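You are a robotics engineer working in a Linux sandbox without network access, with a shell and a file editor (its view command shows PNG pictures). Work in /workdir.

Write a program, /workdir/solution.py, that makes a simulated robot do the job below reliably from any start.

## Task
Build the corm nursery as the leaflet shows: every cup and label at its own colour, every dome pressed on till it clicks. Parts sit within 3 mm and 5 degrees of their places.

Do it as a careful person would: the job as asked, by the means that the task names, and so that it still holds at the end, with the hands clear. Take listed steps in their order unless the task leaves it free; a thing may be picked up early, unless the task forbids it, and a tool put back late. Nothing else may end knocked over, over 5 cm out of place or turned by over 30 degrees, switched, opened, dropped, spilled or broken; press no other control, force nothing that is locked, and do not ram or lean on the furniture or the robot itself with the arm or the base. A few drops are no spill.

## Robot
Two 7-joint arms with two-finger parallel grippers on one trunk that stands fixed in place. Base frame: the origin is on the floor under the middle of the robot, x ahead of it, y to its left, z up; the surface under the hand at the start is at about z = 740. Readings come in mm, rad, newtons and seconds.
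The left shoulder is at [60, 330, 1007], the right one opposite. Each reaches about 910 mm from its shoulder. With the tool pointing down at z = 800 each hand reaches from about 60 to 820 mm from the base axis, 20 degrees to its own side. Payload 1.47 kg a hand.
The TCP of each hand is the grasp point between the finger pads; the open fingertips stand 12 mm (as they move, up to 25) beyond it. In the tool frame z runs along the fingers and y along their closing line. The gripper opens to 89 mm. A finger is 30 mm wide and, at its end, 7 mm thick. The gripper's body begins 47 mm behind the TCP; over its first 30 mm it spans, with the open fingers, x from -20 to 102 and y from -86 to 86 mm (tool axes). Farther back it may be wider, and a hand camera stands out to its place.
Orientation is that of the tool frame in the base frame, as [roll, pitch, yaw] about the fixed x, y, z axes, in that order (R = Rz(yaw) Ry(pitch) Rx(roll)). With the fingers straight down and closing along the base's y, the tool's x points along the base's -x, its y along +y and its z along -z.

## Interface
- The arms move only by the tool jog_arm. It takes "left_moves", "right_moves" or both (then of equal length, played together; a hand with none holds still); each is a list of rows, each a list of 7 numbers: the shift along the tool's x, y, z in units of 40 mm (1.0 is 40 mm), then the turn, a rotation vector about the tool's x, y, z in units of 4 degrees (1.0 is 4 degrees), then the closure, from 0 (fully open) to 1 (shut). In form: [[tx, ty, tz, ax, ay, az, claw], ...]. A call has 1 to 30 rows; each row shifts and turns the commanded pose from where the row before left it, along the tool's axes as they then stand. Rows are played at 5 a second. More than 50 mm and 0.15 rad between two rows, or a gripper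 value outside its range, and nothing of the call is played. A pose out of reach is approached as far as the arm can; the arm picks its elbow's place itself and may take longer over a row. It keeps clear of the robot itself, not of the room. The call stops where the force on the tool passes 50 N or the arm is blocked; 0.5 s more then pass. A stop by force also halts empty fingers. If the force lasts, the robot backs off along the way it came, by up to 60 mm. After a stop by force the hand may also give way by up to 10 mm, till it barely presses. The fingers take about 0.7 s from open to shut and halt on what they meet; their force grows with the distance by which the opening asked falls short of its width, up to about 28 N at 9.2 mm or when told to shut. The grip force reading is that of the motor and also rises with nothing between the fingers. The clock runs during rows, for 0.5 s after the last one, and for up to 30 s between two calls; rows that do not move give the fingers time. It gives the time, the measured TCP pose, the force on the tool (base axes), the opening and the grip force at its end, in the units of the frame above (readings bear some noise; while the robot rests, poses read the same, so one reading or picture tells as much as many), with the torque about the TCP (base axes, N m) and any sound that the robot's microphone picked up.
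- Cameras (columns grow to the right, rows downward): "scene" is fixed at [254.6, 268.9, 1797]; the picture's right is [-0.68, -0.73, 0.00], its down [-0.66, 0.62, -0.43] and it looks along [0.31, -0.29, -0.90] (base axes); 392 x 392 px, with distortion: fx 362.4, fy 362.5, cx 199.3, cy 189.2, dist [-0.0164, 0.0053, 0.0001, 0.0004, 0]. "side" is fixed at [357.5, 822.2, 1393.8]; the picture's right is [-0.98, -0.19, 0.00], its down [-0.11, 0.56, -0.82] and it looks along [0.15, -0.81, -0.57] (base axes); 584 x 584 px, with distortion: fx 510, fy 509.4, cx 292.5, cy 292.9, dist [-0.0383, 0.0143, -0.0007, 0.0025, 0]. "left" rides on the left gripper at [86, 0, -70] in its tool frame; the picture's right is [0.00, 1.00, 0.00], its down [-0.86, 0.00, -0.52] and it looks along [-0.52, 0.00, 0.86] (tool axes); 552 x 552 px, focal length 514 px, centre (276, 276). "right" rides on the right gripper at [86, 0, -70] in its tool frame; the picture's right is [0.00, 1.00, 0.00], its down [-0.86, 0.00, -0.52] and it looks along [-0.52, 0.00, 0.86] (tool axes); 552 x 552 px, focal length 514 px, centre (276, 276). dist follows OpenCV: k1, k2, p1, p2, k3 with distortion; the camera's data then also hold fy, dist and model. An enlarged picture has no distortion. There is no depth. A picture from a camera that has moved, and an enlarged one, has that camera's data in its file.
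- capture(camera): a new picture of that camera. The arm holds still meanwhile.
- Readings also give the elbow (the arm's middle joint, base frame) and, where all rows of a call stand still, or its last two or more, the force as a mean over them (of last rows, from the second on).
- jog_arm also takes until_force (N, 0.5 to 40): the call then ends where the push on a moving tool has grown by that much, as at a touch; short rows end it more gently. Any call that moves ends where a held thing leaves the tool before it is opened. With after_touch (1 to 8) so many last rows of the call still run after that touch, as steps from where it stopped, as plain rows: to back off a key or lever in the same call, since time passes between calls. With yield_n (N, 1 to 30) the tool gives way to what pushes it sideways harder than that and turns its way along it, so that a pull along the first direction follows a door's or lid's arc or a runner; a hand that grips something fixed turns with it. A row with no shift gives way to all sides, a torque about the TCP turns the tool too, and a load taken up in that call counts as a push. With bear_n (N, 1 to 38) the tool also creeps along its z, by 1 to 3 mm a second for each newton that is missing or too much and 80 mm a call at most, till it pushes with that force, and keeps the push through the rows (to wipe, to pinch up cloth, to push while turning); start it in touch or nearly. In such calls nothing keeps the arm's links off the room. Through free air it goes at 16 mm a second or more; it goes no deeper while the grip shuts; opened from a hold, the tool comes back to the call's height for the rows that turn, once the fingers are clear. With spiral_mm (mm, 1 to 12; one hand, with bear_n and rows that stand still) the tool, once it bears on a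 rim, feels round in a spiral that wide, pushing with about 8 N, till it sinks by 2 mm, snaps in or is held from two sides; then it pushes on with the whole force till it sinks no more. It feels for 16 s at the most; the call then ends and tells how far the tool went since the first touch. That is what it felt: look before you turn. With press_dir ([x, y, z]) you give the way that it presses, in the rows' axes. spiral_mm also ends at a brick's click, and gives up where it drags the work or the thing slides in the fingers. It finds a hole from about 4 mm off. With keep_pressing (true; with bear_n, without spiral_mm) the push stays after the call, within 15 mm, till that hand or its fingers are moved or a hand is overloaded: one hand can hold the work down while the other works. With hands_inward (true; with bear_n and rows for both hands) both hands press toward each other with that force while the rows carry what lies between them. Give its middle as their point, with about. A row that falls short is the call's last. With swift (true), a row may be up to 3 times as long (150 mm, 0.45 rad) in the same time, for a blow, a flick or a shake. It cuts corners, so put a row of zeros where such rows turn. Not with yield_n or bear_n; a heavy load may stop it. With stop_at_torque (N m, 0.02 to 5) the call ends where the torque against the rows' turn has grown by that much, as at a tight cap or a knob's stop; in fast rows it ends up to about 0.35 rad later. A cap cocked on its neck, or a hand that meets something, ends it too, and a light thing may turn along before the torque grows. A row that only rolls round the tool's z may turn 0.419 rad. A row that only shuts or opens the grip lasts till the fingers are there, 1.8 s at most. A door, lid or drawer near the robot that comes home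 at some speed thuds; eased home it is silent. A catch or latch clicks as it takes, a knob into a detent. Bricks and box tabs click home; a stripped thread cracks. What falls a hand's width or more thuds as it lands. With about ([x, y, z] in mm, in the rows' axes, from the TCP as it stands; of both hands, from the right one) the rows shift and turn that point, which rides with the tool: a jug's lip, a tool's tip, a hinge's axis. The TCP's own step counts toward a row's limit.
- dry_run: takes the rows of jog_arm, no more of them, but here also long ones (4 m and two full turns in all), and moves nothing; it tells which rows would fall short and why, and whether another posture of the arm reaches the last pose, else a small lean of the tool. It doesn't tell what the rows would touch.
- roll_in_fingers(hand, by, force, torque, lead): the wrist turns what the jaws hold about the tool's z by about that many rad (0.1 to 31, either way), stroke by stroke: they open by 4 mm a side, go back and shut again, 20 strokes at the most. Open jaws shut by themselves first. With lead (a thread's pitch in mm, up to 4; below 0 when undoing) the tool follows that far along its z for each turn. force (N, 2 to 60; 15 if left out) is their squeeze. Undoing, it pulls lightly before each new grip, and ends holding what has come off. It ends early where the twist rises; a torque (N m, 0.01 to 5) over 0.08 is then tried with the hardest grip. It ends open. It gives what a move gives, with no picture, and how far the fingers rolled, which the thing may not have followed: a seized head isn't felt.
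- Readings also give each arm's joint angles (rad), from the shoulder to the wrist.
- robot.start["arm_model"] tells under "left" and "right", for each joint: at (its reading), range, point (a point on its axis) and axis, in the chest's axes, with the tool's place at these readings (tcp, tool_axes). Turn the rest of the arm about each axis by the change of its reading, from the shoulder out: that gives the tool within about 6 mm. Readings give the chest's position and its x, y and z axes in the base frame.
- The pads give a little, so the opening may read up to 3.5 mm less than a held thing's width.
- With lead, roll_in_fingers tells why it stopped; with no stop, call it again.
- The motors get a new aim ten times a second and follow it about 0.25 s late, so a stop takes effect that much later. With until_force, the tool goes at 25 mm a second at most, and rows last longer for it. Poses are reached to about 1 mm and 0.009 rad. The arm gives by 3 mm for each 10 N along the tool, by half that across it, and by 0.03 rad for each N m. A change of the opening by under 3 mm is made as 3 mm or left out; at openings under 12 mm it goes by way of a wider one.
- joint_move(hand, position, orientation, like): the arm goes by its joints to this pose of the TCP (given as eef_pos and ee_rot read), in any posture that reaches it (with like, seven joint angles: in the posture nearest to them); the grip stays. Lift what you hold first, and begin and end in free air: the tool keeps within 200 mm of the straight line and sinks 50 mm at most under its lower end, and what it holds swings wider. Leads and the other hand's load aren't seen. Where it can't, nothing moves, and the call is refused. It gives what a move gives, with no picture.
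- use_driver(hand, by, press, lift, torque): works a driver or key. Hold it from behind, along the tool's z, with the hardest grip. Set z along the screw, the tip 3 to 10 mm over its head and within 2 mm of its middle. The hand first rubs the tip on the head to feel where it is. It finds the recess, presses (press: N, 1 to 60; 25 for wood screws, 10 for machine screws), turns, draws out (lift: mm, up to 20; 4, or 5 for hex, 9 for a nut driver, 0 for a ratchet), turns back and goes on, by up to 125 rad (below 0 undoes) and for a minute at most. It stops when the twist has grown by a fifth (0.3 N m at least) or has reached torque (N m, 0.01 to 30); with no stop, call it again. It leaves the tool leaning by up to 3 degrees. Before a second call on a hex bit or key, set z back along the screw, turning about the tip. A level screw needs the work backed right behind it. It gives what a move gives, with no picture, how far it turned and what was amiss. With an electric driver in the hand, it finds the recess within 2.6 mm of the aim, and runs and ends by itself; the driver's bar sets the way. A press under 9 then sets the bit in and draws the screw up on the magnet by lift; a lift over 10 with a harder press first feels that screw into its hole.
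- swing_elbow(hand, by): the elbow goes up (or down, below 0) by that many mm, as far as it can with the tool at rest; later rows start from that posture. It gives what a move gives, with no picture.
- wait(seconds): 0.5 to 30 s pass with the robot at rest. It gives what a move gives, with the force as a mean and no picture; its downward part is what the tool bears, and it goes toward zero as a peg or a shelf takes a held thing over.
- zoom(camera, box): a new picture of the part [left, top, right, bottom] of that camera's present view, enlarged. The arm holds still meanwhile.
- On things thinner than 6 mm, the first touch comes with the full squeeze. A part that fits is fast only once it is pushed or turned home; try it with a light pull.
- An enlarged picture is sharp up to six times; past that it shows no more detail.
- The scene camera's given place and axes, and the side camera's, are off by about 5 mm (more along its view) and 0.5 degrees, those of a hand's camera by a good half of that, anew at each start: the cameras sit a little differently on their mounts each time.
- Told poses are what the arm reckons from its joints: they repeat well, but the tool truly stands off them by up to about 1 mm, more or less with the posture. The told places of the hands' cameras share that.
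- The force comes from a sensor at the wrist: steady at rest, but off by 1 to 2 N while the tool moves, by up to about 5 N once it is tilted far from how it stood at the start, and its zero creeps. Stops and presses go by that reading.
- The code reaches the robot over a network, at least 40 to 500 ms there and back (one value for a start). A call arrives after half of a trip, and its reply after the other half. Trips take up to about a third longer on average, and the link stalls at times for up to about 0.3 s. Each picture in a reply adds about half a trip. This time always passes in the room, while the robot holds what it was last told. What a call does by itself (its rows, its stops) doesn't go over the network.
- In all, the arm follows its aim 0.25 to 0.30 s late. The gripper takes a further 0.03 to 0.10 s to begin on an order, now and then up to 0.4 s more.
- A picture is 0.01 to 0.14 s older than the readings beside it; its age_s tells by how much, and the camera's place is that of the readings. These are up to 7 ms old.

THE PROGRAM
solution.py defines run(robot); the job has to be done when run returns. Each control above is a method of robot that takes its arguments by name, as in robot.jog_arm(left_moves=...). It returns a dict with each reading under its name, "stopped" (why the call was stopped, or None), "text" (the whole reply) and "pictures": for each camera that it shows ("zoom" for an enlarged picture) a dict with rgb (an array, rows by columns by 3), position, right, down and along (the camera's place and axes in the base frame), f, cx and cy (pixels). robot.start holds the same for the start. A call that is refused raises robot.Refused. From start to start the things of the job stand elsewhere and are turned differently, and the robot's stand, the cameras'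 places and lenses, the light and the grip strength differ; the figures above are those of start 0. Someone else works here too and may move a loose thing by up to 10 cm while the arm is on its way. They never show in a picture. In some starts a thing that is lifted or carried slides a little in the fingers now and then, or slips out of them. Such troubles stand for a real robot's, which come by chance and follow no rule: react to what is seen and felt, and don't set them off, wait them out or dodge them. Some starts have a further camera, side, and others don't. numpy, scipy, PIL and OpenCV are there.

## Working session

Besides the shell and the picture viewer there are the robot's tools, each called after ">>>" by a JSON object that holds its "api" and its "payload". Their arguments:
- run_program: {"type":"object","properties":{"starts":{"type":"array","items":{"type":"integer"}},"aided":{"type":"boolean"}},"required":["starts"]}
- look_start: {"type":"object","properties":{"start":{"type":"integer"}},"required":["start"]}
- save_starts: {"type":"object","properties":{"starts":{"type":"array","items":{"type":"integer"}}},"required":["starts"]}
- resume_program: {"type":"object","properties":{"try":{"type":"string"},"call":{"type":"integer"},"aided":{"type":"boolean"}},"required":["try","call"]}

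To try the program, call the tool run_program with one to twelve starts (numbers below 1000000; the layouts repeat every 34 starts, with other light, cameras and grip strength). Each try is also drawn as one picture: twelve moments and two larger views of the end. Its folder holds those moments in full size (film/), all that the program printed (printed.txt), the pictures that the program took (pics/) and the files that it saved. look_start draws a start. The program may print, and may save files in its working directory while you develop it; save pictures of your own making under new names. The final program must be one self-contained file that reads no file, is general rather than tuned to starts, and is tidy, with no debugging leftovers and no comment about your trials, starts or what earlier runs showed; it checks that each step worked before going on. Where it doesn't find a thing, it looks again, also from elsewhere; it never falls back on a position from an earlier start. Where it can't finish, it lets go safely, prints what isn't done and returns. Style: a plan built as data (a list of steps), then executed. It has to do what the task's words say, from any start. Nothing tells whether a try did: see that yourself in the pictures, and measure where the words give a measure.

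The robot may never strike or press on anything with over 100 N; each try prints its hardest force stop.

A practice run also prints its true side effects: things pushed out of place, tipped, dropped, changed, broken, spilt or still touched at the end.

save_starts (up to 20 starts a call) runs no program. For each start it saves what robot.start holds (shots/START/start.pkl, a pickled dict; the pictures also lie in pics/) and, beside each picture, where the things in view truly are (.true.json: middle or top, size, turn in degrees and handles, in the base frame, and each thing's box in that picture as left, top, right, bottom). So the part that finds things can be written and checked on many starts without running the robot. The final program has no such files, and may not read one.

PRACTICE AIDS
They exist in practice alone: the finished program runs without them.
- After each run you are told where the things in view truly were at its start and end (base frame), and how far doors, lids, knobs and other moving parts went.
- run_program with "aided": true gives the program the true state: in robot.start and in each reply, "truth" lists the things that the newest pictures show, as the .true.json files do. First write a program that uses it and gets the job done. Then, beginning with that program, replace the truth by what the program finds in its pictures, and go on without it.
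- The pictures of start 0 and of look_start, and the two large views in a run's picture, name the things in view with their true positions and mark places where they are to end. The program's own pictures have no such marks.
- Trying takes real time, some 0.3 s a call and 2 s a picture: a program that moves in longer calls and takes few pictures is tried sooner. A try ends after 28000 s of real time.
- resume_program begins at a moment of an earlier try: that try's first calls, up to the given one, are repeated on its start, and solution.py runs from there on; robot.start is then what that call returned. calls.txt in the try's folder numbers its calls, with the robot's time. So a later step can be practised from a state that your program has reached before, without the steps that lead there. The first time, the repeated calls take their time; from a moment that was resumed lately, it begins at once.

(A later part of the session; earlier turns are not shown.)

View /workdir/tmp/a.png

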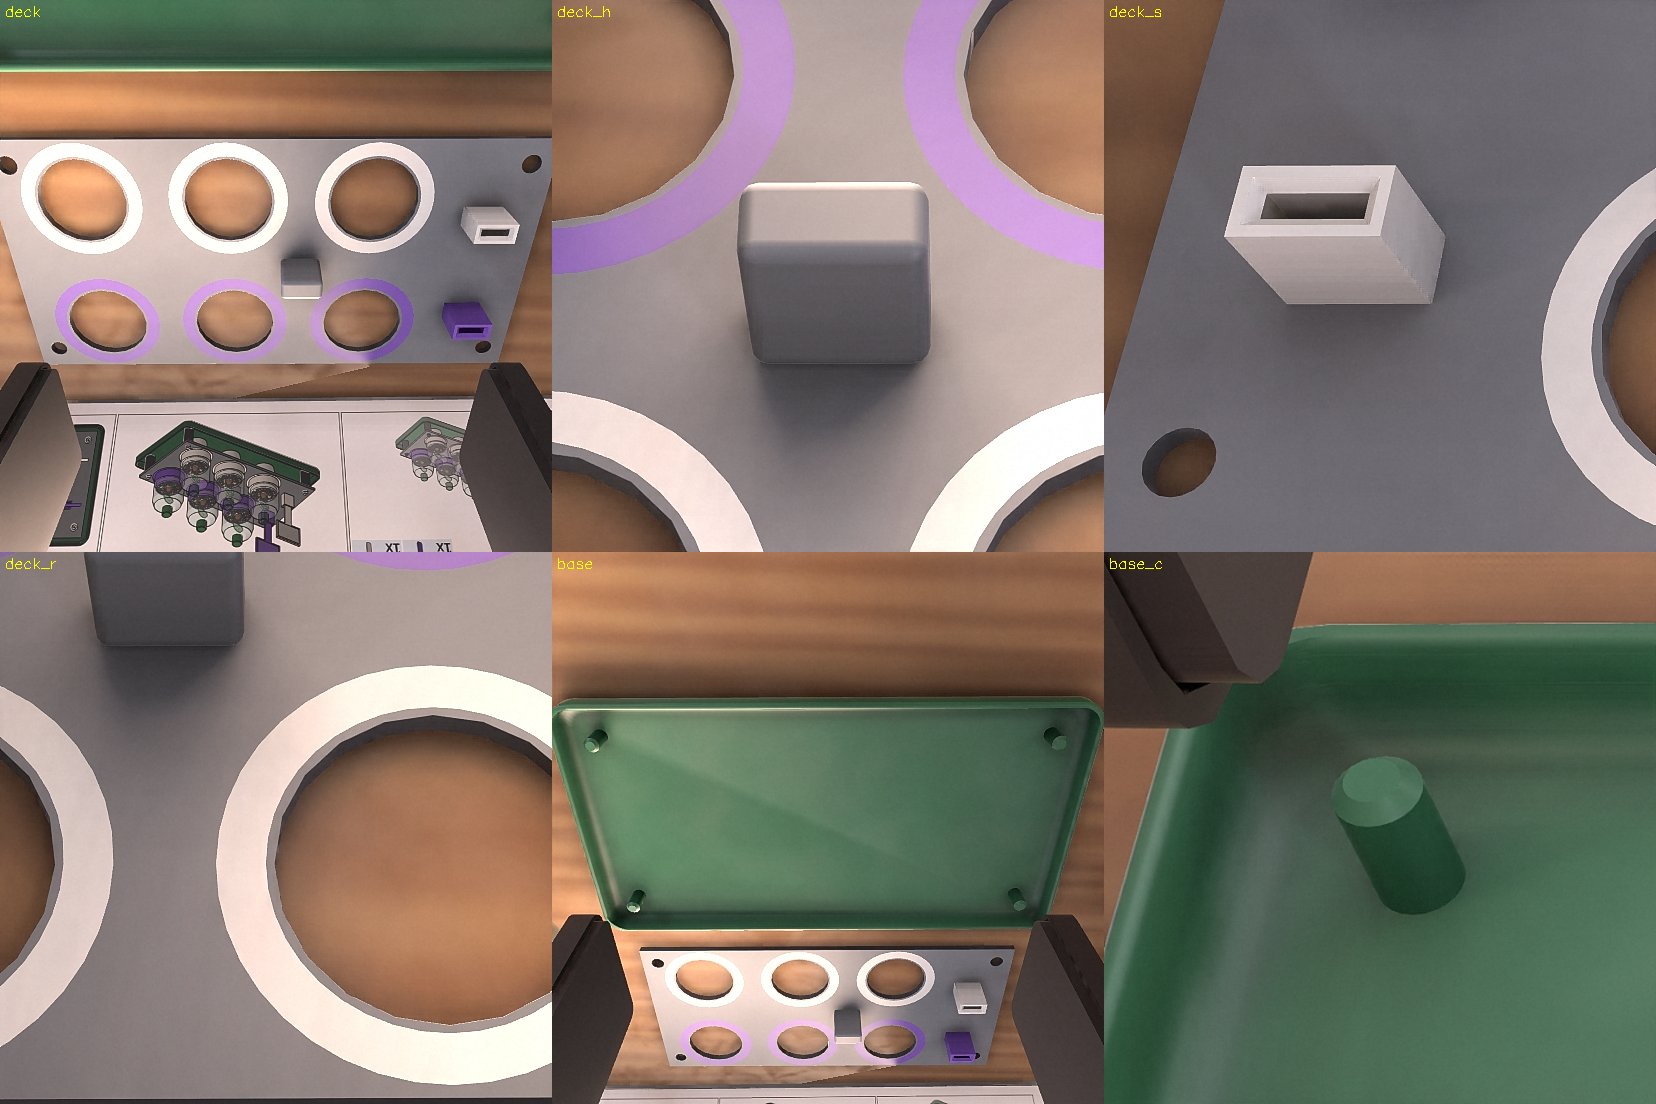

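View /workdir/tmp/b.png

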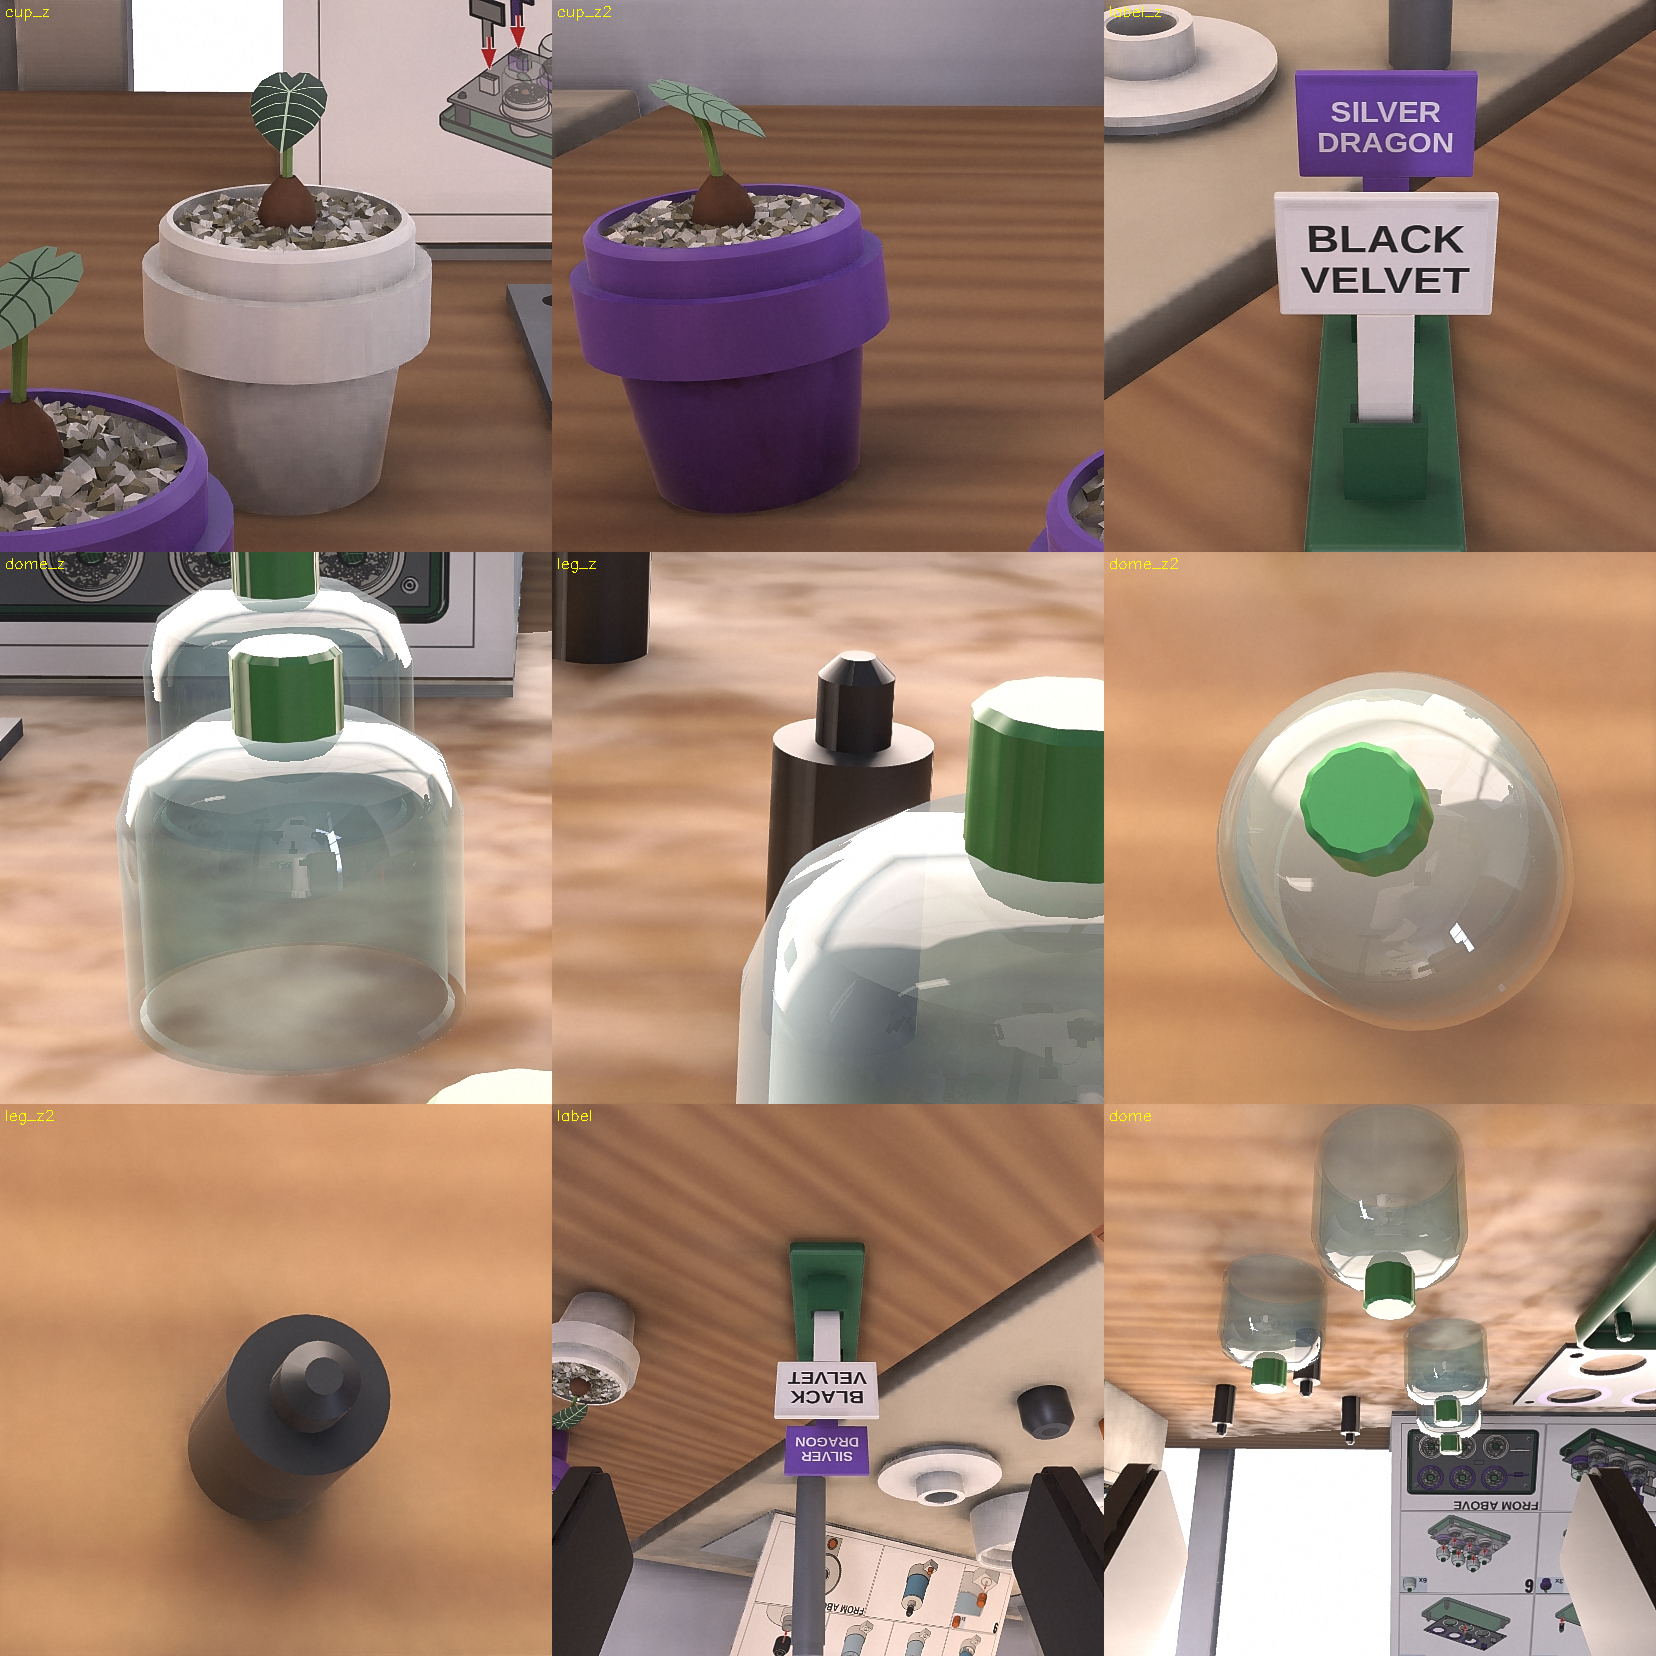

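```bash
cd /workdir; python3 -c "import torch" ; python3 -c "import sklearn"; python3 -c "import matplotlib"; cat > dev/lib0.py <<'E'
import numpy as np, cv2, pickle, time
from scipy.spatial.transform import Rotation as Rot
np.set_printoptions(precision=2,suppress=True,linewidth=200)
R0=Rot.from_euler('xyz',[np.pi,0,np.pi])
def ori(yaw=0,tilt=0): return Rot.from_euler('z',yaw,degrees=True)*Rot.from_euler('y',-tilt,degrees=True)*R0
def proj(p,X):
    d=np.array(X,float)-p['position']; z=d@p['along']
    return np.array([p['cx']+p['f']*(d@p['right'])/z,p['cy']+p['f']*(d@p['down'])/z]),z
class Arm:
    def __init__(s,robot,h):
        s.r=robot; s.h=h; s.claw=0; s.upd(robot.start)
    def upd(s,r):
        s.last=r; s.p=np.array(r[s.h+'_eef_pos']); s.R=Rot.from_euler('xyz',r[s.h+'_ee_rot']); s.F=np.array(r[s.h+'_force']); s.open=r[s.h+'_opening']; s.q=np.array(r[s.h+'_joint angles']); return r
    def show(s,m=''):
        r=s.last; e=(s.R*R0.inv()).as_euler('xyz',degrees=True)
        extra=[l for l in r['text'].split('\n') if not l.startswith(('left_','right_','chest','t:'))]
        print(m,'t',r['t'],s.p,e,'F',s.F,'T',r[s.h+'_torque'],'op',s.open,r[s.h+'_finger_force'],r['stopped'],extra)
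    def jog(s,rows,**k): return s.upd(s.r.jog_arm(**{s.h+'_moves':[[float(v) for v in r] for r in rows]},**k))
    def rows(s,p,R=None,step=35,astep=7,n=None):
        R=s.R if R is None else R
        d=np.array(p)-s.p; w=(s.R.inv()*R).as_rotvec()
        n=n or max(1,int(np.ceil(max(np.linalg.norm(d)/step,np.degrees(np.linalg.norm(w))/astep))))
        return [list((s.R*Rot.from_rotvec(w*i/n)).inv().apply(d/n)/40)+list(np.degrees(w)/n/4)+[s.claw] for i in range(n)]
    def go(s,p,R=None,step=35,hold=0,**k): return s.jog(s.rows(p,R,step)+[[0]*6+[s.claw]]*hold,**k)
    def grip(s,w): s.claw=float(np.clip(1-w/89,0,1)); return s.jog([[0]*6+[s.claw]])
    def jm(s,p,R,**k): return s.upd(s.r.joint_move(hand=s.h,position=[float(v) for v in p],orientation=list(R.as_euler('xyz')),**k))
    def cap(s): return s.upd(s.r.capture(camera=s.h))['pictures'][s.h]
    def look(s,X,tilt,dist,yaw=0):
        R=ori(yaw,tilt); along=R.apply([-0.52,0,0.86]); along/=np.linalg.norm(along)
        s.jm(np.array(X)-along*dist-R.apply([86,0,-70]),R); return s.cap()
    def zoom(s,p,X,half):
        uv,z=proj(p,X); h=min(half*p['f']/z,275); uv=np.clip(uv,h+0.1,551.9-h)
        return s.r.zoom(camera=s.h,box=[float(uv[0]-h),float(uv[1]-h),float(uv[0]+h),float(uv[1]+h)])['pictures']['zoom']
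def save(n,p):
    cv2.imwrite(n+'.png',p['rgb'][...,::-1]); pickle.dump(p,open(n+'.pkl','wb'))
E
cat dev/lib0.py > solution.py; cat >> solution.py <<'E'
def run(robot):
    L=Arm(robot,'left'); Rr=Arm(robot,'right')
    L.show('start')
    r=L.go([450,150,950],ori()); L.show('go'); print(r['pictures'].keys())
    L.jog([[0]*7]); L.show('zero')
    L.jog([[0]*7]); L.show('zero')
    L.jog([[0]*7]*5); L.show('zero5')
    for i in range(3):
        L.go([450,150,950],ori()); L.show('corr')
    L.jog([[0.3/40,0,0,0,0,0,0]]); L.show('x-.3')
    L.jog([[0.3/40,0,0,0,0,0,0]]); L.show('x-.3')
    L.go([600,50,900],ori(-60,10)); L.show('go')
    for i in range(3):
        L.go([600,50,900],ori(-60,10)); L.show('corr')
    L.go([450,150,950],ori(),hold=2); L.show('go hold')
    for i in range(2):
        L.go([450,150,950],ori()); L.show('corr')
    print(robot.dry_run(left_moves=[[-20,0,0,0,0,0,0]])['text'])
    print(robot.dry_run(left_moves=[[0,0,0,0,0,-20,0]]))
    print(robot.dry_run(left_moves=[[0,0,0,0,0,20,0]]))
    for w in (70,50,30,16,10,0,89):
        L.grip(w); L.show(f'grip {w}')
    # photograph the left gripper with the right camera
    L.jm([450,200,1050],ori()); L.show('jm')
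    p=Rr.look([420,200,1110],59,420,90); Rr.show('look'); save('g_side',p)
    save('g_side_z',Rr.zoom(p,[420,200,1110],110))
    L.jm([450,200,1050],ori(-90)); L.show('jm')
    for w in (89,55,20):
        L.grip(w); L.show()
        save(f'g_front{w}',Rr.zoom(p,[450,200,1090],95))
    save('g_front',Rr.cap())
E
```

```text
Traceback (most recent call last):
  File "<string>", line 1, in <module>
    import torch
ModuleNotFoundError: No module named 'torch'
Traceback (most recent call last):
  File "<string>", line 1, in <module>
    import sklearn
ModuleNotFoundError: No module named 'sklearn'
Traceback (most recent call last):
  File "<string>", line 1, in <module>
    import matplotlib
ModuleNotFoundError: No module named 'matplotlib'
```

>>> {"api": "run_program", "payload": {"starts": [8]}}

```text
start 8: the program crashed; ended at 38 s after 29 calls; force stops 0; side effects: none; picture: runs/006_start8/film.png
truly, at the start (base frame, mm): nursery base middle [550.0, 0.0, 750.0], turned -90.0 degrees; deck leg middle [781.0, -272.0, 760.0], turned -143.0 degrees; deck leg middle [502.0, -379.0, 760.0], turned -155.0 degrees; deck leg middle [645.0, -291.0, 760.0], turned -162.0 degrees; deck leg middle [752.0, -370.0, 760.0], turned -45.0 degrees; cup deck middle [722.0, 0.0, 754.0], turned -90.0 degrees; white corm cup middle [351.0, 107.0, 776.0], turned -98.0 degrees; white corm cup middle [528.0, 312.0, 776.0], turned 146.0 degrees; white corm cup middle [692.0, 184.0, 776.0], turned 174.0 degrees; white name label middle [427.0, 394.0, 787.0], turned -53.0 degrees; purple corm cup middle [395.0, 230.0, 776.0], turned -104.0 degrees; purple corm cup middle [593.0, 215.0, 776.0], turned 142.0 degrees; purple corm cup middle [703.0, 321.0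, 776.0], turned -86.0 degrees; purple name label middle [475.0, 430.0, 787.0], turned -53.0 degrees; clear dome middle [356.0, -111.0, 767.0], turned -178.0 degrees; clear dome middle [646.0, -209.0, 767.0], turned 106.0 degrees
truly, at the end (base frame, mm): nursery base middle [550.0, 0.0, 750.0], turned -90.0 degrees; deck leg middle [781.0, -272.0, 760.0], turned -143.0 degrees; deck leg middle [502.0, -379.0, 760.0], turned -155.0 degrees; deck leg middle [645.0, -291.0, 760.0], turned -162.0 degrees; deck leg middle [752.0, -370.0, 760.0], turned -45.0 degrees; cup deck middle [722.0, 0.0, 754.0], turned -90.0 degrees; white corm cup middle [351.0, 107.0, 776.0], turned -98.0 degrees; white corm cup middle [528.0, 312.0, 776.0], turned 146.0 degrees; white corm cup middle [692.0, 184.0, 776.0], turned 174.0 degrees; white name label middle [427.0, 394.0, 787.0], turned -53.0 degrees; purple corm cup middle [395.0, 230.0, 776.0], turned -104.0 degrees; purple corm cup middle [593.0, 215.0, 776.0], turned 142.0 degrees; purple corm cup middle [703.0, 321.0, 776.0], turned -86.0 degrees; purple name label middle [475.0, 430.0, 787.0], turned -53.0 degrees; clear dome middle [356.0, -111.0, 767.0], turned -178.0 degrees; clear dome middle [646.0, -209.0, 767.0], turned 106.0 degrees
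e shoulder); short by 0.0 mm and 0.052 rad; another posture of the arm reaches the last pose)', 'pictures': {}}
grip 70 t 25.8 [449.9 150.5 950.4] [-0.02 -0.52 -0.02] F [-0.2  0.1  0. ] T [-0.01, -0.03, 0.01] op 70.1 0.0 None ["left joints allow a turn about the tool's z of: [1.222, -5.585]"]
grip 50 t 27.2 [449.9 150.5 950.4] [-0.02 -0.52 -0.02] F [-0.1  0.2  0. ] T [-0.03, -0.02, 0.01] op 49.9 0.1 None ["left joints allow a turn about the tool's z of: [1.222, -5.585]"]
grip 30 t 28.4 [449.9 150.5 950.4] [-0.02 -0.52 -0.02] F [ 0.   0.1 -0.1] T [-0.01, 0.0, 0.0] op 30.1 0.1 None ["left joints allow a turn about the tool's z of: [1.222, -5.585]"]
grip 16 t 29.6 [449.9 150.5 950.4] [-0.02 -0.52 -0.02] F [-0.1  0.  -0.1] T [0.0, -0.02, 0.01] op 16.0 0.1 None ["left joints allow a turn about the tool's z of: [1.222, -5.585]"]
grip 10 t 30.8 [449.9 150.5 950.4] [-0.02 -0.52 -0.02] F [-0.1  0.2 -0.1] T [-0.03, -0.02, 0.0] op 9.9 0.1 None ["left joints allow a turn about the tool's z of: [1.222, -5.585]"]
grip 0 t 32.0 [449.9 150.5 950.4] [-0.02 -0.52 -0.02] F [-0.2  0.  -0.1] T [0.0, -0.03, 0.01] op 0.0 22.6 None ["left joints allow a turn about the tool's z of: [1.222, -5.585]"]
grip 89 t 33.6 [449.9 150.5 950.4] [-0.02 -0.52 -0.02] F [-0.1  0.2  0. ] T [-0.03, -0.02, 0.01] op 89.0 0.1 None ["left joints allow a turn about the tool's z of: [1.222, -5.585]"]
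jm t 34.9 [ 449.9  199.6 1050.3] [-0.21 -0.11  0.21] F [ 0.2  0.  -0.1] T [0.0, 0.02, 0.0] op 89.0 0.1 None []
Traceback (most recent call last):
  File "solution.py", line 60, in run
    p=Rr.look([420,200,1110],59,420,90); Rr.show('look'); save('g_side',p)
  File "solution.py", line 30, in look
    s.jm(np.array(X)-along*dist-R.apply([86,0,-70]),R); return s.cap()
                                                               ~~~~~^^
  File "solution.py", line 27, in cap
    def cap(s): return s.upd(s.r.capture(camera=s.h))['pictures'][s.h]
                       ~~~~~^^^^^^^^^^^^^^^^^^^^^^^^^
  File "solution.py", line 13, in upd
    s.last=r; s.p=np.array(r[s.h+'_eef_pos']); s.R=Rot.from_euler('xyz',r[s.h+'_ee_rot']); s.F=np.array(r[s.h+'_force']); s.open=r[s.h+'_opening']; s.q=np.array(r[s.h+'_joint angles']); return r
                           ~^^^^^^^^^^^^^^^^
KeyError: 'right_eef_pos'
```

```bash
cd /workdir; head -24 runs/006_start8/printed.txt | cut -c1-700
```

```text
start t 0.0 [ 420.5  193.2 1008.2] [-0.03 -0.11  0.02] F [0. 0. 0.] T [0.0, 0.0, 0.0] op 89.0 0.0 None []
go t 1.3 [449.7 149.3 950.2] [-0.03  0.    0.02] F [ 0.4 -0.1  0.3] T [0.01, 0.05, 0.0] op 89.0 0.0 None ["left joints allow a turn about the tool's z of: [0.349, -5.76]"]
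dict_keys([])
zero t 2.3 [449.5 150.  950.2] [-0.03  0.    0.02] F [ 0.2  0.2 -0.2] T [-0.04, 0.02, 0.0] op 89.0 0.0 None ["left joints allow a turn about the tool's z of: [0.349, -5.76]"]
zero t 3.3 [449.5 149.9 950.2] [-0.03  0.    0.02] F [ 0.2  0.2 -0.2] T [-0.03, 0.03, 0.0] op 89.0 0.1 None ["left joints allow a turn about the tool's z of: [0.349, -5.76]"]
zero5 t 5.1 [449.5 149.9 950.2] [-0.03  0.    0.02] F [ 0.4  0.  -0.1] T [0.0, 0.05, 0.0] op 89.0 0.1 None ["left joints allow a turn about the tool's z of: [0.349, -5.76]"]
corr t 6.1 [451.1 149.8 950.5] [-0.03 -0.11  0.09] F [ 0.1  0.3 -0.1] T [-0.05, 0.0, -0.01] op 89.0 0.0 None ["left joints allow a turn about the tool's z of: [0.349, -5.76]"]
corr t 7.1 [449.3 149.7 949.1] [-0.03  0.    0.02] F [ 0.   0.2 -0.1] T [-0.03, 0.0, -0.01] op 89.0 0.1 None ["left joints allow a turn about the tool's z of: [0.349, -5.76]"]
corr t 8.1 [450.5 150.7 950.5] [-0.03 -0.11  0.09] F [ 0.2  0.  -0.2] T [0.0, 0.03, 0.0] op 89.0 0.0 None ["left joints allow a turn about the tool's z of: [0.349, -5.76]"]
x-.3 t 9.1 [450.3 150.6 950.3] [-0.03  0.    0.02] F [ 0.   0.  -0.1] T [0.0, 0.0, -0.01] op 89.0 0.0 None ["left joints allow a turn about the tool's z of: [0.349, -5.76]"]
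x-.3 t 10.1 [450.3 150.6 950.3] [-0.03  0.    0.02] F [ 0.1  0.2 -0.1] T [-0.04, 0.01, -0.01] op 89.0 0.1 None ["left joints allow a turn about the tool's z of: [0.349, -5.76]"]
go t 15.1 [598.2  49.7 900.2] [ -0.32  -9.91 -60.08] F [ 0.9  0.  -0.2] T [-0.01, 0.11, -0.03] op 89.0 0.0 None ["left joints allow a turn about the tool's z of: [0.0, -6.283]"]
corr t 16.8 [600.7  49.7 899.3] [  0.21  -9.8  -60.19] F [ 0.7 -0.3  0.4] T [0.04, 0.09, -0.03] op 89.0 0.0 None ["left joints allow a turn about the tool's z of: [0.0, -6.283]"]
corr t 17.8 [599.2  49.9 900.3] [  0.21  -9.91 -60.19] F [ 0.5  0.2 -0.1] T [-0.03, 0.07, -0.02] op 89.0 0.1 None ["left joints allow a turn about the tool's z of: [0.0, -6.283]"]
corr t 18.8 [600.4  49.6 900.2] [ -0.21 -10.37 -59.62] F [ 0.8  0.  -0.1] T [0.0, 0.1, -0.03] op 89.0 0.0 None ["left joints allow a turn about the tool's z of: [0.0, -6.283]"]
go hold t 21.8 [449.8 150.5 950.3] [ 0.09  0.17 -0.02] F [-0.3 -0.1 -0.1] T [0.01, -0.05, 0.0] op 89.0 0.1 None ["left joints allow a turn about the tool's z of: [1.222, -5.585]"]
corr t 22.8 [450.4 149.4 949.2] [ 0.09  0.17 -0.02] F [-0.2  0.1 -0.1] T [-0.01, -0.04, 0.0] op 89.0 0.1 None ["left joints allow a turn about the tool's z of: [1.222, -5.585]"]
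corr t 23.8 [449.8 150.4 950.3] [-0.02 -0.52 -0.02] F [0. 0. 0.] T [0.0, -0.01, 0.01] op 89.0 0.1 None ["left joints allow a turn about the tool's z of: [1.222, -5.585]"]
left hand would fall short: row 1 (row 1: joint 1 at its end (1 is at the shoulder); short by 522.0 mm and 0.0 rad; no clear posture reaches the last pose from here)
{'stopped': None, 'text': 'every row is in reach', 'every row is in reach': '', 'pictures': {}}
{'stopped': None, 'text': 'left hand would fall short: row 1 (row 1: joint 7 at its end (1 is at the shoulder); short by 0.0 mm and 0.052 rad; another posture of the arm reaches the last pose)', 'left hand would fall short': 'row 1 (row 1: joint 7 at its end (1 is at the shoulder); short by 0.0 mm and 0.052 rad; another posture of the arm reaches the last pose)', 'pictures': {}}
grip 70 t 25.8 [449.9 150.5 950.4] [-0.02 -0.52 -0.02] F [-0.2  0.1  0. ] T [-0.01, -0.03, 0.01] op 70.1 0.0 None ["left joints allow a turn about the tool's z of: [1.222, -5.585]"]
grip 50 t 27.2 [449.9 150.5 950.4] [-0.02 -0.52 -0.02] F [-0.1  0.2  0. ] T [-0.03, -0.02, 0.01] op 49.9 0.1 None ["left joints allow a turn about the tool's z of: [1.222, -5.585]"]
grip 30 t 28.4 [449.9 150.5 950.4] [-0.02 -0.52 -0.02] F [ 0.   0.1 -0.1] T [-0.01, 0.0, 0.0] op 30.1 0.1 None ["left joints allow a turn about the tool's z of: [1.222, -5.585]"]
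```

```bash
cd /workdir; sed -i "s/def cap(s): return s.upd(s.r.capture(camera=s.h))\['pictures'\]\[s.h\]/def cap(s): return s.r.capture(camera=s.h)['pictures'][s.h]/" dev/lib0.py
sed -i "s/if not l.startswith(('left_','right_','chest','t:'))/if not l.startswith(('left_','right_','chest','t:','left joints allow','right joints allow'))/" dev/lib0.py
cat dev/lib0.py > solution.py; cat >> solution.py <<'E'
def run(robot):
    L=Arm(robot,'left'); Rr=Arm(robot,'right')
    np.set_printoptions(precision=3,suppress=True,linewidth=200)
    L.jm([550,100,900],ori(30)); c=np.array([550.,100,900]); Rc=ori(30)
    def mv(d,n=1,hold=0,**k):
        nonlocal c
        d=np.array(d,float); c=c+d
        L.jog([list(Rc.inv().apply(d/n)/40)+[0,0,0,0]]*n+[[0]*7]*hold,**k)
        print(d,n,hold,'t',L.last['t'],'err',L.p-c,np.degrees((L.R*Rc.inv()).as_rotvec()).round(2),L.q,L.last['stopped'])
    mv([0,0,0])
    for i in range(4): mv([0,0,-10])
    for i in range(3): mv([0,0,-2])
    for i in range(5): mv([0.5,0,0])
    for i in range(5): mv([-0.5,0,0])
    for i in range(4): mv([0,1,0])
    for i in range(3): mv([0,0,-10],5)
    for i in range(2): mv([0,0,10],1,3)
    for i in range(3): mv([0,0,-10],3,0,until_force=5)
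    for i in range(3): mv([0,0,-1],1,0,until_force=5)
    # photograph the left gripper with the right camera
    L.jm([450,200,1050],ori()); L.show('jm')
    p=Rr.look([420,200,1110],59,420,90); Rr.show('look'); save('g_side',p)
    save('g_side_z',Rr.zoom(p,[420,200,1110],110))
    L.jm([450,200,1050],ori(90)); L.show('jm')
    for w in (89,55,20):
        L.grip(w); L.show()
        save(f'g_front{w}',Rr.zoom(p,[450,200,1090],95))
    save('g_front',Rr.cap())
E
```

```text
(no output)
```

>>> {"api": "run_program", "payload": {"starts": [8]}}

```text
start 8: the program ran to its end; ended at 53 s after 46 calls; force stops 0; side effects: none; picture: runs/007_start8/film.png
truly, at the start (base frame, mm): nursery base middle [550.0, 0.0, 750.0], turned -90.0 degrees; deck leg middle [781.0, -272.0, 760.0], turned -143.0 degrees; deck leg middle [502.0, -379.0, 760.0], turned -155.0 degrees; deck leg middle [645.0, -291.0, 760.0], turned -162.0 degrees; deck leg middle [752.0, -370.0, 760.0], turned -45.0 degrees; cup deck middle [722.0, 0.0, 754.0], turned -90.0 degrees; white corm cup middle [351.0, 107.0, 776.0], turned -98.0 degrees; white corm cup middle [528.0, 312.0, 776.0], turned 146.0 degrees; white corm cup middle [692.0, 184.0, 776.0], turned 174.0 degrees; white name label middle [427.0, 394.0, 787.0], turned -53.0 degrees; purple corm cup middle [395.0, 230.0, 776.0], turned -104.0 degrees; purple corm cup middle [593.0, 215.0, 776.0], turned 142.0 degrees; purple corm cup middle [703.0, 321.0, 776.0], turned -86.0 degrees; purple name label middle [475.0, 430.0, 787.0], turned -53.0 degrees; clear dome middle [356.0, -111.0, 767.0], turned -178.0 degrees; clear dome middle [646.0, -209.0, 767.0], turned 106.0 degrees
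truly, at the end (base frame, mm): nursery base middle [550.0, 0.0, 750.0], turned -90.0 degrees; deck leg middle [781.0, -272.0, 760.0], turned -143.0 degrees; deck leg middle [502.0, -379.0, 760.0], turned -155.0 degrees; deck leg middle [645.0, -291.0, 760.0], turned -162.0 degrees; deck leg middle [752.0, -370.0, 760.0], turned -45.0 degrees; cup deck middle [722.0, 0.0, 754.0], turned -90.0 degrees; white corm cup middle [351.0, 107.0, 776.0], turned -98.0 degrees; white corm cup middle [528.0, 312.0, 776.0], turned 146.0 degrees; white corm cup middle [692.0, 184.0, 776.0], turned 174.0 degrees; white name label middle [427.0, 394.0, 787.0], turned -53.0 degrees; purple corm cup middle [395.0, 230.0, 776.0], turned -104.0 degrees; purple corm cup middle [593.0, 215.0, 776.0], turned 142.0 degrees; purple corm cup middle [703.0, 321.0, 776.0], turned -86.0 degrees; purple name label middle [475.0, 430.0, 787.0], turned -53.0 degrees; clear dome middle [356.0, -111.0, 767.0], turned -178.0 degrees; clear dome middle [646.0, -209.0, 767.0], turned 106.0 degrees
0.8 err [-0.2 -0.7  0.2] [ 0.24  0.   -0.  ] [ 0.405  0.363  0.038  1.906 -0.023  0.873 -2.164] None
[0. 1. 0.] 1 0 t 21.8 err [ 0.1 -0.4  0.4] [ 0.24  0.   -0.  ] [ 0.403  0.361  0.037  1.909 -0.021  0.873 -2.166] None
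[0. 1. 0.] 1 0 t 22.8 err [0.2 0.3 0.2] [ 0.24  0.   -0.  ] [ 0.401  0.361  0.037  1.911 -0.021  0.871 -2.169] None
[0. 1. 0.] 1 0 t 23.8 err [-0.4 -0.1  0.4] [ 0.24  0.   -0.  ] [ 0.4    0.358  0.037  1.915 -0.021  0.871 -2.169] None
[  0.   0. -10.] 5 0 t 25.6 err [-0.2 -0.3  0.1] [ 0.24  0.   -0.  ] [ 0.4    0.375  0.037  1.92  -0.023  0.846 -2.169] None
[  0.   0. -10.] 5 0 t 27.5 err [-0.6  0.3  0.3] [ 0.24  0.   -0.  ] [ 0.398  0.391  0.038  1.93  -0.024  0.822 -2.169] None
[  0.   0. -10.] 5 0 t 29.3 err [-0.1  0.4 -0.2] [ 0.24  0.   -0.  ] [ 0.396  0.41   0.038  1.936 -0.026  0.798 -2.168] None
[ 0.  0. 10.] 1 3 t 30.9 err [-0.4  0.3 -0.2] [ 0.24  0.   -0.  ] [ 0.394  0.391  0.042  1.932 -0.026  0.82  -2.168] None
[ 0.  0. 10.] 1 3 t 32.5 err [-0.1  0.  -0.1] [ 0.24  0.   -0.  ] [ 0.394  0.375  0.044  1.922 -0.026  0.845 -2.168] None
[  0.   0. -10.] 3 0 t 33.9 err [-0.1 -0.2 -0.1] [ 0.24  0.   -0.  ] [ 0.393  0.393  0.044  1.929 -0.028  0.822 -2.166] None
[  0.   0. -10.] 3 0 t 35.3 err [-0.3  0.4  0.3] [ 0.24  0.   -0.  ] [ 0.391  0.408  0.045  1.937 -0.03   0.799 -2.164] None
[  0.   0. -10.] 3 0 t 36.7 err [0.2 0.  0. ] [ 0.24  0.   -0.  ] [ 0.391  0.428  0.045  1.941 -0.031  0.775 -2.162] None
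[ 0.  0. -1.] 1 0 t 37.7 err [0.  0.1 0.8] [ 0.24  0.   -0.  ] [ 0.391  0.428  0.045  1.943 -0.031  0.773 -2.164] None
[ 0.  0. -1.] 1 0 t 38.7 err [-0.2  0.2  0.8] [ 0.24  0.   -0.  ] [ 0.391  0.429  0.045  1.943 -0.033  0.771 -2.162] None
[ 0.  0. -1.] 1 0 t 39.7 err [0.1 0.3 0.8] [ 0.24  0.   -0.  ] [ 0.391  0.431  0.045  1.943 -0.033  0.768 -2.162] None
jm t 41.6 [ 450.4  199.7 1050. ] [-0.034  0.     0.023] F [ 0.   0.1 -0.4] T [-0.02, -0.01, 0.0] op 89.0 0.0 None []
look t 43.9 [ 419.5 -115.1 1146.7] [ -0.206 -58.957  90.103] F [ 0.  -0.2 -1. ] T [0.14, 0.0, 0.01] op 89.0 0.1 None []
jm t 47.2 [ 450.2  199.7 1050. ] [ 0.023  0.229 89.931] F [0.2 0.1 0. ] T [-0.02, 0.01, 0.0] op 89.0 0.0 None []
 t 48.3 [ 450.3  199.8 1049.9] [ 0.023  0.115 89.931] F [-0.1  0.3  0. ] T [-0.05, -0.02, 0.0] op 89.0 0.1 None []
 t 50.1 [ 450.3  199.8 1049.9] [ 0.023  0.115 89.931] F [ 0.2  0.3 -0.1] T [-0.05, 0.03, 0.0] op 54.7 0.1 None []
 t 51.9 [ 450.3  199.8 1049.9] [ 0.023  0.115 89.931] F [ 0.   0.2 -0.1] T [-0.04, -0.01, 0.0] op 19.8 0.1 None []
```

```bash
cd /workdir; d=$(ls -d runs/* | tail -1); cat $d/printed.txt | cut -c1-200
```

```text
[0. 0. 0.] 1 0 t 2.8 err [-0.2  0.2  0. ] [ 0.24  0.   -0.  ] [ 0.41   0.3    0.031  1.854 -0.016  0.988 -2.168] None
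[  0.   0. -10.] 1 0 t 3.8 err [0.5 0.1 0.2] [ 0.24  0.   -0.  ] [ 0.41   0.314  0.033  1.866 -0.017  0.963 -2.168] None
[  0.   0. -10.] 1 0 t 4.8 err [ 0.2  0.1 -0.1] [ 0.24  0.   -0.  ] [ 0.408  0.328  0.035  1.878 -0.017  0.937 -2.166] None
[  0.   0. -10.] 1 0 t 5.8 err [0.1 0.2 0.4] [ 0.14 -0.05 -0.  ] [ 0.408  0.34   0.035  1.89  -0.019  0.913 -2.166] None
[  0.   0. -10.] 1 0 t 6.8 err [-0.2  0.   0.4] [ 0.24  0.   -0.  ] [ 0.407  0.354  0.037  1.901 -0.021  0.888 -2.164] None
[ 0.  0. -2.] 1 0 t 7.8 err [-0.3  0.3  0.2] [ 0.24  0.   -0.  ] [ 0.407  0.358  0.037  1.902 -0.021  0.883 -2.164] None
[ 0.  0. -2.] 1 0 t 8.8 err [-0.3  0.1  0.2] [ 0.24  0.   -0.  ] [ 0.407  0.361  0.037  1.904 -0.021  0.878 -2.164] None
[ 0.  0. -2.] 1 0 t 9.8 err [-0.5  0.4  0.1] [ 0.24  0.   -0.  ] [ 0.407  0.363  0.037  1.908 -0.021  0.873 -2.164] None
[0.5 0.  0. ] 1 0 t 10.8 err [-0.9  0.3  0.3] [ 0.24  0.   -0.  ] [ 0.407  0.363  0.037  1.906 -0.021  0.873 -2.164] None
[0.5 0.  0. ] 1 0 t 11.8 err [ 0.4 -0.2  0.2] [ 0.24  0.   -0.  ] [ 0.405  0.368  0.037  1.901 -0.023  0.874 -2.164] None
[0.5 0.  0. ] 1 0 t 12.8 err [-0.2 -0.2  0.2] [ 0.24  0.   -0.  ] [ 0.405  0.367  0.037  1.901 -0.023  0.874 -2.164] None
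[0.5 0.  0. ] 1 0 t 13.8 err [-0.7 -0.2  0.2] [ 0.24  0.   -0.  ] [ 0.405  0.368  0.037  1.901 -0.023  0.874 -2.164] None
[0.5 0.  0. ] 1 0 t 14.8 err [-0.5  0.9  0.1] [ 0.24  0.   -0.  ] [ 0.403  0.368  0.037  1.899 -0.021  0.876 -2.166] None
[-0.5  0.   0. ] 1 0 t 15.8 err [-0.2  0.8  0.1] [ 0.24  0.   -0.  ] [ 0.405  0.368  0.037  1.899 -0.021  0.876 -2.166] None
[-0.5  0.   0. ] 1 0 t 16.8 err [-0.4 -0.2  0.3] [ 0.24  0.   -0.  ] [ 0.405  0.367  0.037  1.901 -0.023  0.874 -2.164] None
[-0.5  0.   0. ] 1 0 t 17.8 err [ 0.2 -0.1  0.3] [ 0.24  0.   -0.  ] [ 0.405  0.368  0.037  1.901 -0.023  0.874 -2.164] None
[-0.5  0.   0. ] 1 0 t 18.8 err [ 0.7 -0.1  0.3] [ 0.24  0.   -0.  ] [ 0.405  0.368  0.037  1.901 -0.023  0.874 -2.164] None
[-0.5  0.   0. ] 1 0 t 19.8 err [-0.4  0.3  0.2] [ 0.24  0.   -0.  ] [ 0.405  0.363  0.038  1.908 -0.023  0.873 -2.164] None
[0. 1. 0.] 1 0 t 20.8 err [-0.2 -0.7  0.2] [ 0.24  0.   -0.  ] [ 0.405  0.363  0.038  1.906 -0.023  0.873 -2.164] None
[0. 1. 0.] 1 0 t 21.8 err [ 0.1 -0.4  0.4] [ 0.24  0.   -0.  ] [ 0.403  0.361  0.037  1.909 -0.021  0.873 -2.166] None
[0. 1. 0.] 1 0 t 22.8 err [0.2 0.3 0.2] [ 0.24  0.   -0.  ] [ 0.401  0.361  0.037  1.911 -0.021  0.871 -2.169] None
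[0. 1. 0.] 1 0 t 23.8 err [-0.4 -0.1  0.4] [ 0.24  0.   -0.  ] [ 0.4    0.358  0.037  1.915 -0.021  0.871 -2.169] None
[  0.   0. -10.] 5 0 t 25.6 err [-0.2 -0.3  0.1] [ 0.24  0.   -0.  ] [ 0.4    0.375  0.037  1.92  -0.023  0.846 -2.169] None
[  0.   0. -10.] 5 0 t 27.5 err [-0.6  0.3  0.3] [ 0.24  0.   -0.  ] [ 0.398  0.391  0.038  1.93  -0.024  0.822 -2.169] None
[  0.   0. -10.] 5 0 t 29.3 err [-0.1  0.4 -0.2] [ 0.24  0.   -0.  ] [ 0.396  0.41   0.038  1.936 -0.026  0.798 -2.168] None
[ 0.  0. 10.] 1 3 t 30.9 err [-0.4  0.3 -0.2] [ 0.24  0.   -0.  ] [ 0.394  0.391  0.042  1.932 -0.026  0.82  -2.168] None
[ 0.  0. 10.] 1 3 t 32.5 err [-0.1  0.  -0.1] [ 0.24  0.   -0.  ] [ 0.394  0.375  0.044  1.922 -0.026  0.845 -2.168] None
[  0.   0. -10.] 3 0 t 33.9 err [-0.1 -0.2 -0.1] [ 0.24  0.   -0.  ] [ 0.393  0.393  0.044  1.929 -0.028  0.822 -2.166] None
[  0.   0. -10.] 3 0 t 35.3 err [-0.3  0.4  0.3] [ 0.24  0.   -0.  ] [ 0.391  0.408  0.045  1.937 -0.03   0.799 -2.164] None
[  0.   0. -10.] 3 0 t 36.7 err [0.2 0.  0. ] [ 0.24  0.   -0.  ] [ 0.391  0.428  0.045  1.941 -0.031  0.775 -2.162] None
[ 0.  0. -1.] 1 0 t 37.7 err [0.  0.1 0.8] [ 0.24  0.   -0.  ] [ 0.391  0.428  0.045  1.943 -0.031  0.773 -2.164] None
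[ 0.  0. -1.] 1 0 t 38.7 err [-0.2  0.2  0.8] [ 0.24  0.   -0.  ] [ 0.391  0.429  0.045  1.943 -0.033  0.771 -2.162] None
[ 0.  0. -1.] 1 0 t 39.7 err [0.1 0.3 0.8] [ 0.24  0.   -0.  ] [ 0.391  0.431  0.045  1.943 -0.033  0.768 -2.162] None
jm t 41.6 [ 450.4  199.7 1050. ] [-0.034  0.     0.023] F [ 0.   0.1 -0.4] T [-0.02, -0.01, 0.0] op 89.0 0.0 None []
look t 43.9 [ 419.5 -115.1 1146.7] [ -0.206 -58.957  90.103] F [ 0.  -0.2 -1. ] T [0.14, 0.0, 0.01] op 89.0 0.1 None []
jm t 47.2 [ 450.2  199.7 1050. ] [ 0.023  0.229 89.931] F [0.2 0.1 0. ] T [-0.02, 0.01, 0.0] op 89.0 0.0 None []
 t 48.3 [ 450.3  199.8 1049.9] [ 0.023  0.115 89.931] F [-0.1  0.3  0. ] T [-0.05, -0.02, 0.0] op 89.0 0.1 None []
 t 50.1 [ 450.3  199.8 1049.9] [ 0.023  0.115 89.931] F [ 0.2  0.3 -0.1] T [-0.05, 0.03, 0.0] op 54.7 0.1 None []
 t 51.9 [ 450.3  199.8 1049.9] [ 0.023  0.115 89.931] F [ 0.   0.2 -0.1] T [-0.04, -0.01, 0.0] op 19.8 0.1 None []
```

```bash
cd /workdir; cat > dev/grid.py <<'E'
import cv2,numpy as np,pickle
def proj(p,X):
    d=np.array(X,float)-p['position']; z=d@p['along']
    return np.stack([p['cx']+p['f']*(d@p['right'])/z,p['cy']+p['f']*(d@p['down'])/z],-1)
def ortho(p,o,ex,ey,u0,u1,v0,v1,s=3,grid=10):
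    """resample picture on the plane o+u*ex+v*ey; v up"""
    U,V=np.meshgrid(np.arange(u0,u1,1/s),np.arange(v1,v0,-1/s))
    X=np.array(o)+U[...,None]*np.array(ex)+V[...,None]*np.array(ey)
    uv=proj(p,X).astype(np.float32)-0.5
    im=cv2.remap(np.ascontiguousarray(p['rgb'][...,::-1]),uv[...,0],uv[...,1],cv2.INTER_CUBIC)
    if grid:
        ov=im.copy()
        for u in range(int(np.ceil(u0/grid))*grid,int(u1),grid):
            x=int(round((u-u0)*s)); cv2.line(ov,(x,0),(x,im.shape[0]),(0,255,255),1)
        for v in range(int(np.ceil(v0/grid))*grid,int(v1),grid):
            y=int(round((v1-v)*s)); cv2.line(ov,(0,y),(im.shape[1],y),(0,255,255),1)
        im=cv2.addWeighted(im,0.7,ov,0.3,0)
        k=max(1,int(np.ceil(36/(grid*s))))
        for u in range(int(np.ceil(u0/grid/k))*grid*k,int(u1),grid*k): cv2.putText(im,str(u),(int((u-u0)*s)-8,10),0,0.35,(0,0,255),1)
        for v in range(int(np.ceil(v0/grid/k))*grid*k,int(v1),grid*k): cv2.putText(im,str(v),(0,int((v1-v)*s)+4),0,0.35,(0,0,255),1)
    return im
E
python3 - <<'E'
import sys; sys.path.insert(0,'dev')
from grid import *
d='runs/007_start8/'
L=lambda n: pickle.load(open(d+n+'.pkl','rb'))
a=ortho(L('g_side'),[450.4,199.7,1050],[-1,0,0],[0,0,1],-100,160,-40,260,2.4)
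bs=[ortho(L(f'g_front{w}'),[450.3,199.8,1050],[1,0,0],[0,0,1],-100,100,-40,135,3) for w in (89,55,20)]
g=lambda im:(255*(im/255.)**0.55).astype(np.uint8)
top=np.hstack([g(b) for b in bs])
b=ortho(L('g_front'),[450.3,199.8,1050],[1,0,0],[0,0,1],-130,130,-40,260,2.4)
bot=np.hstack([g(a),g(b)]); bot=np.pad(bot,((0,0),(0,top.shape[1]-bot.shape[1]),(0,0)))
cv2.imwrite('tmp/a.png',np.vstack([top,bot]))
E
```

```text
(no output)
```

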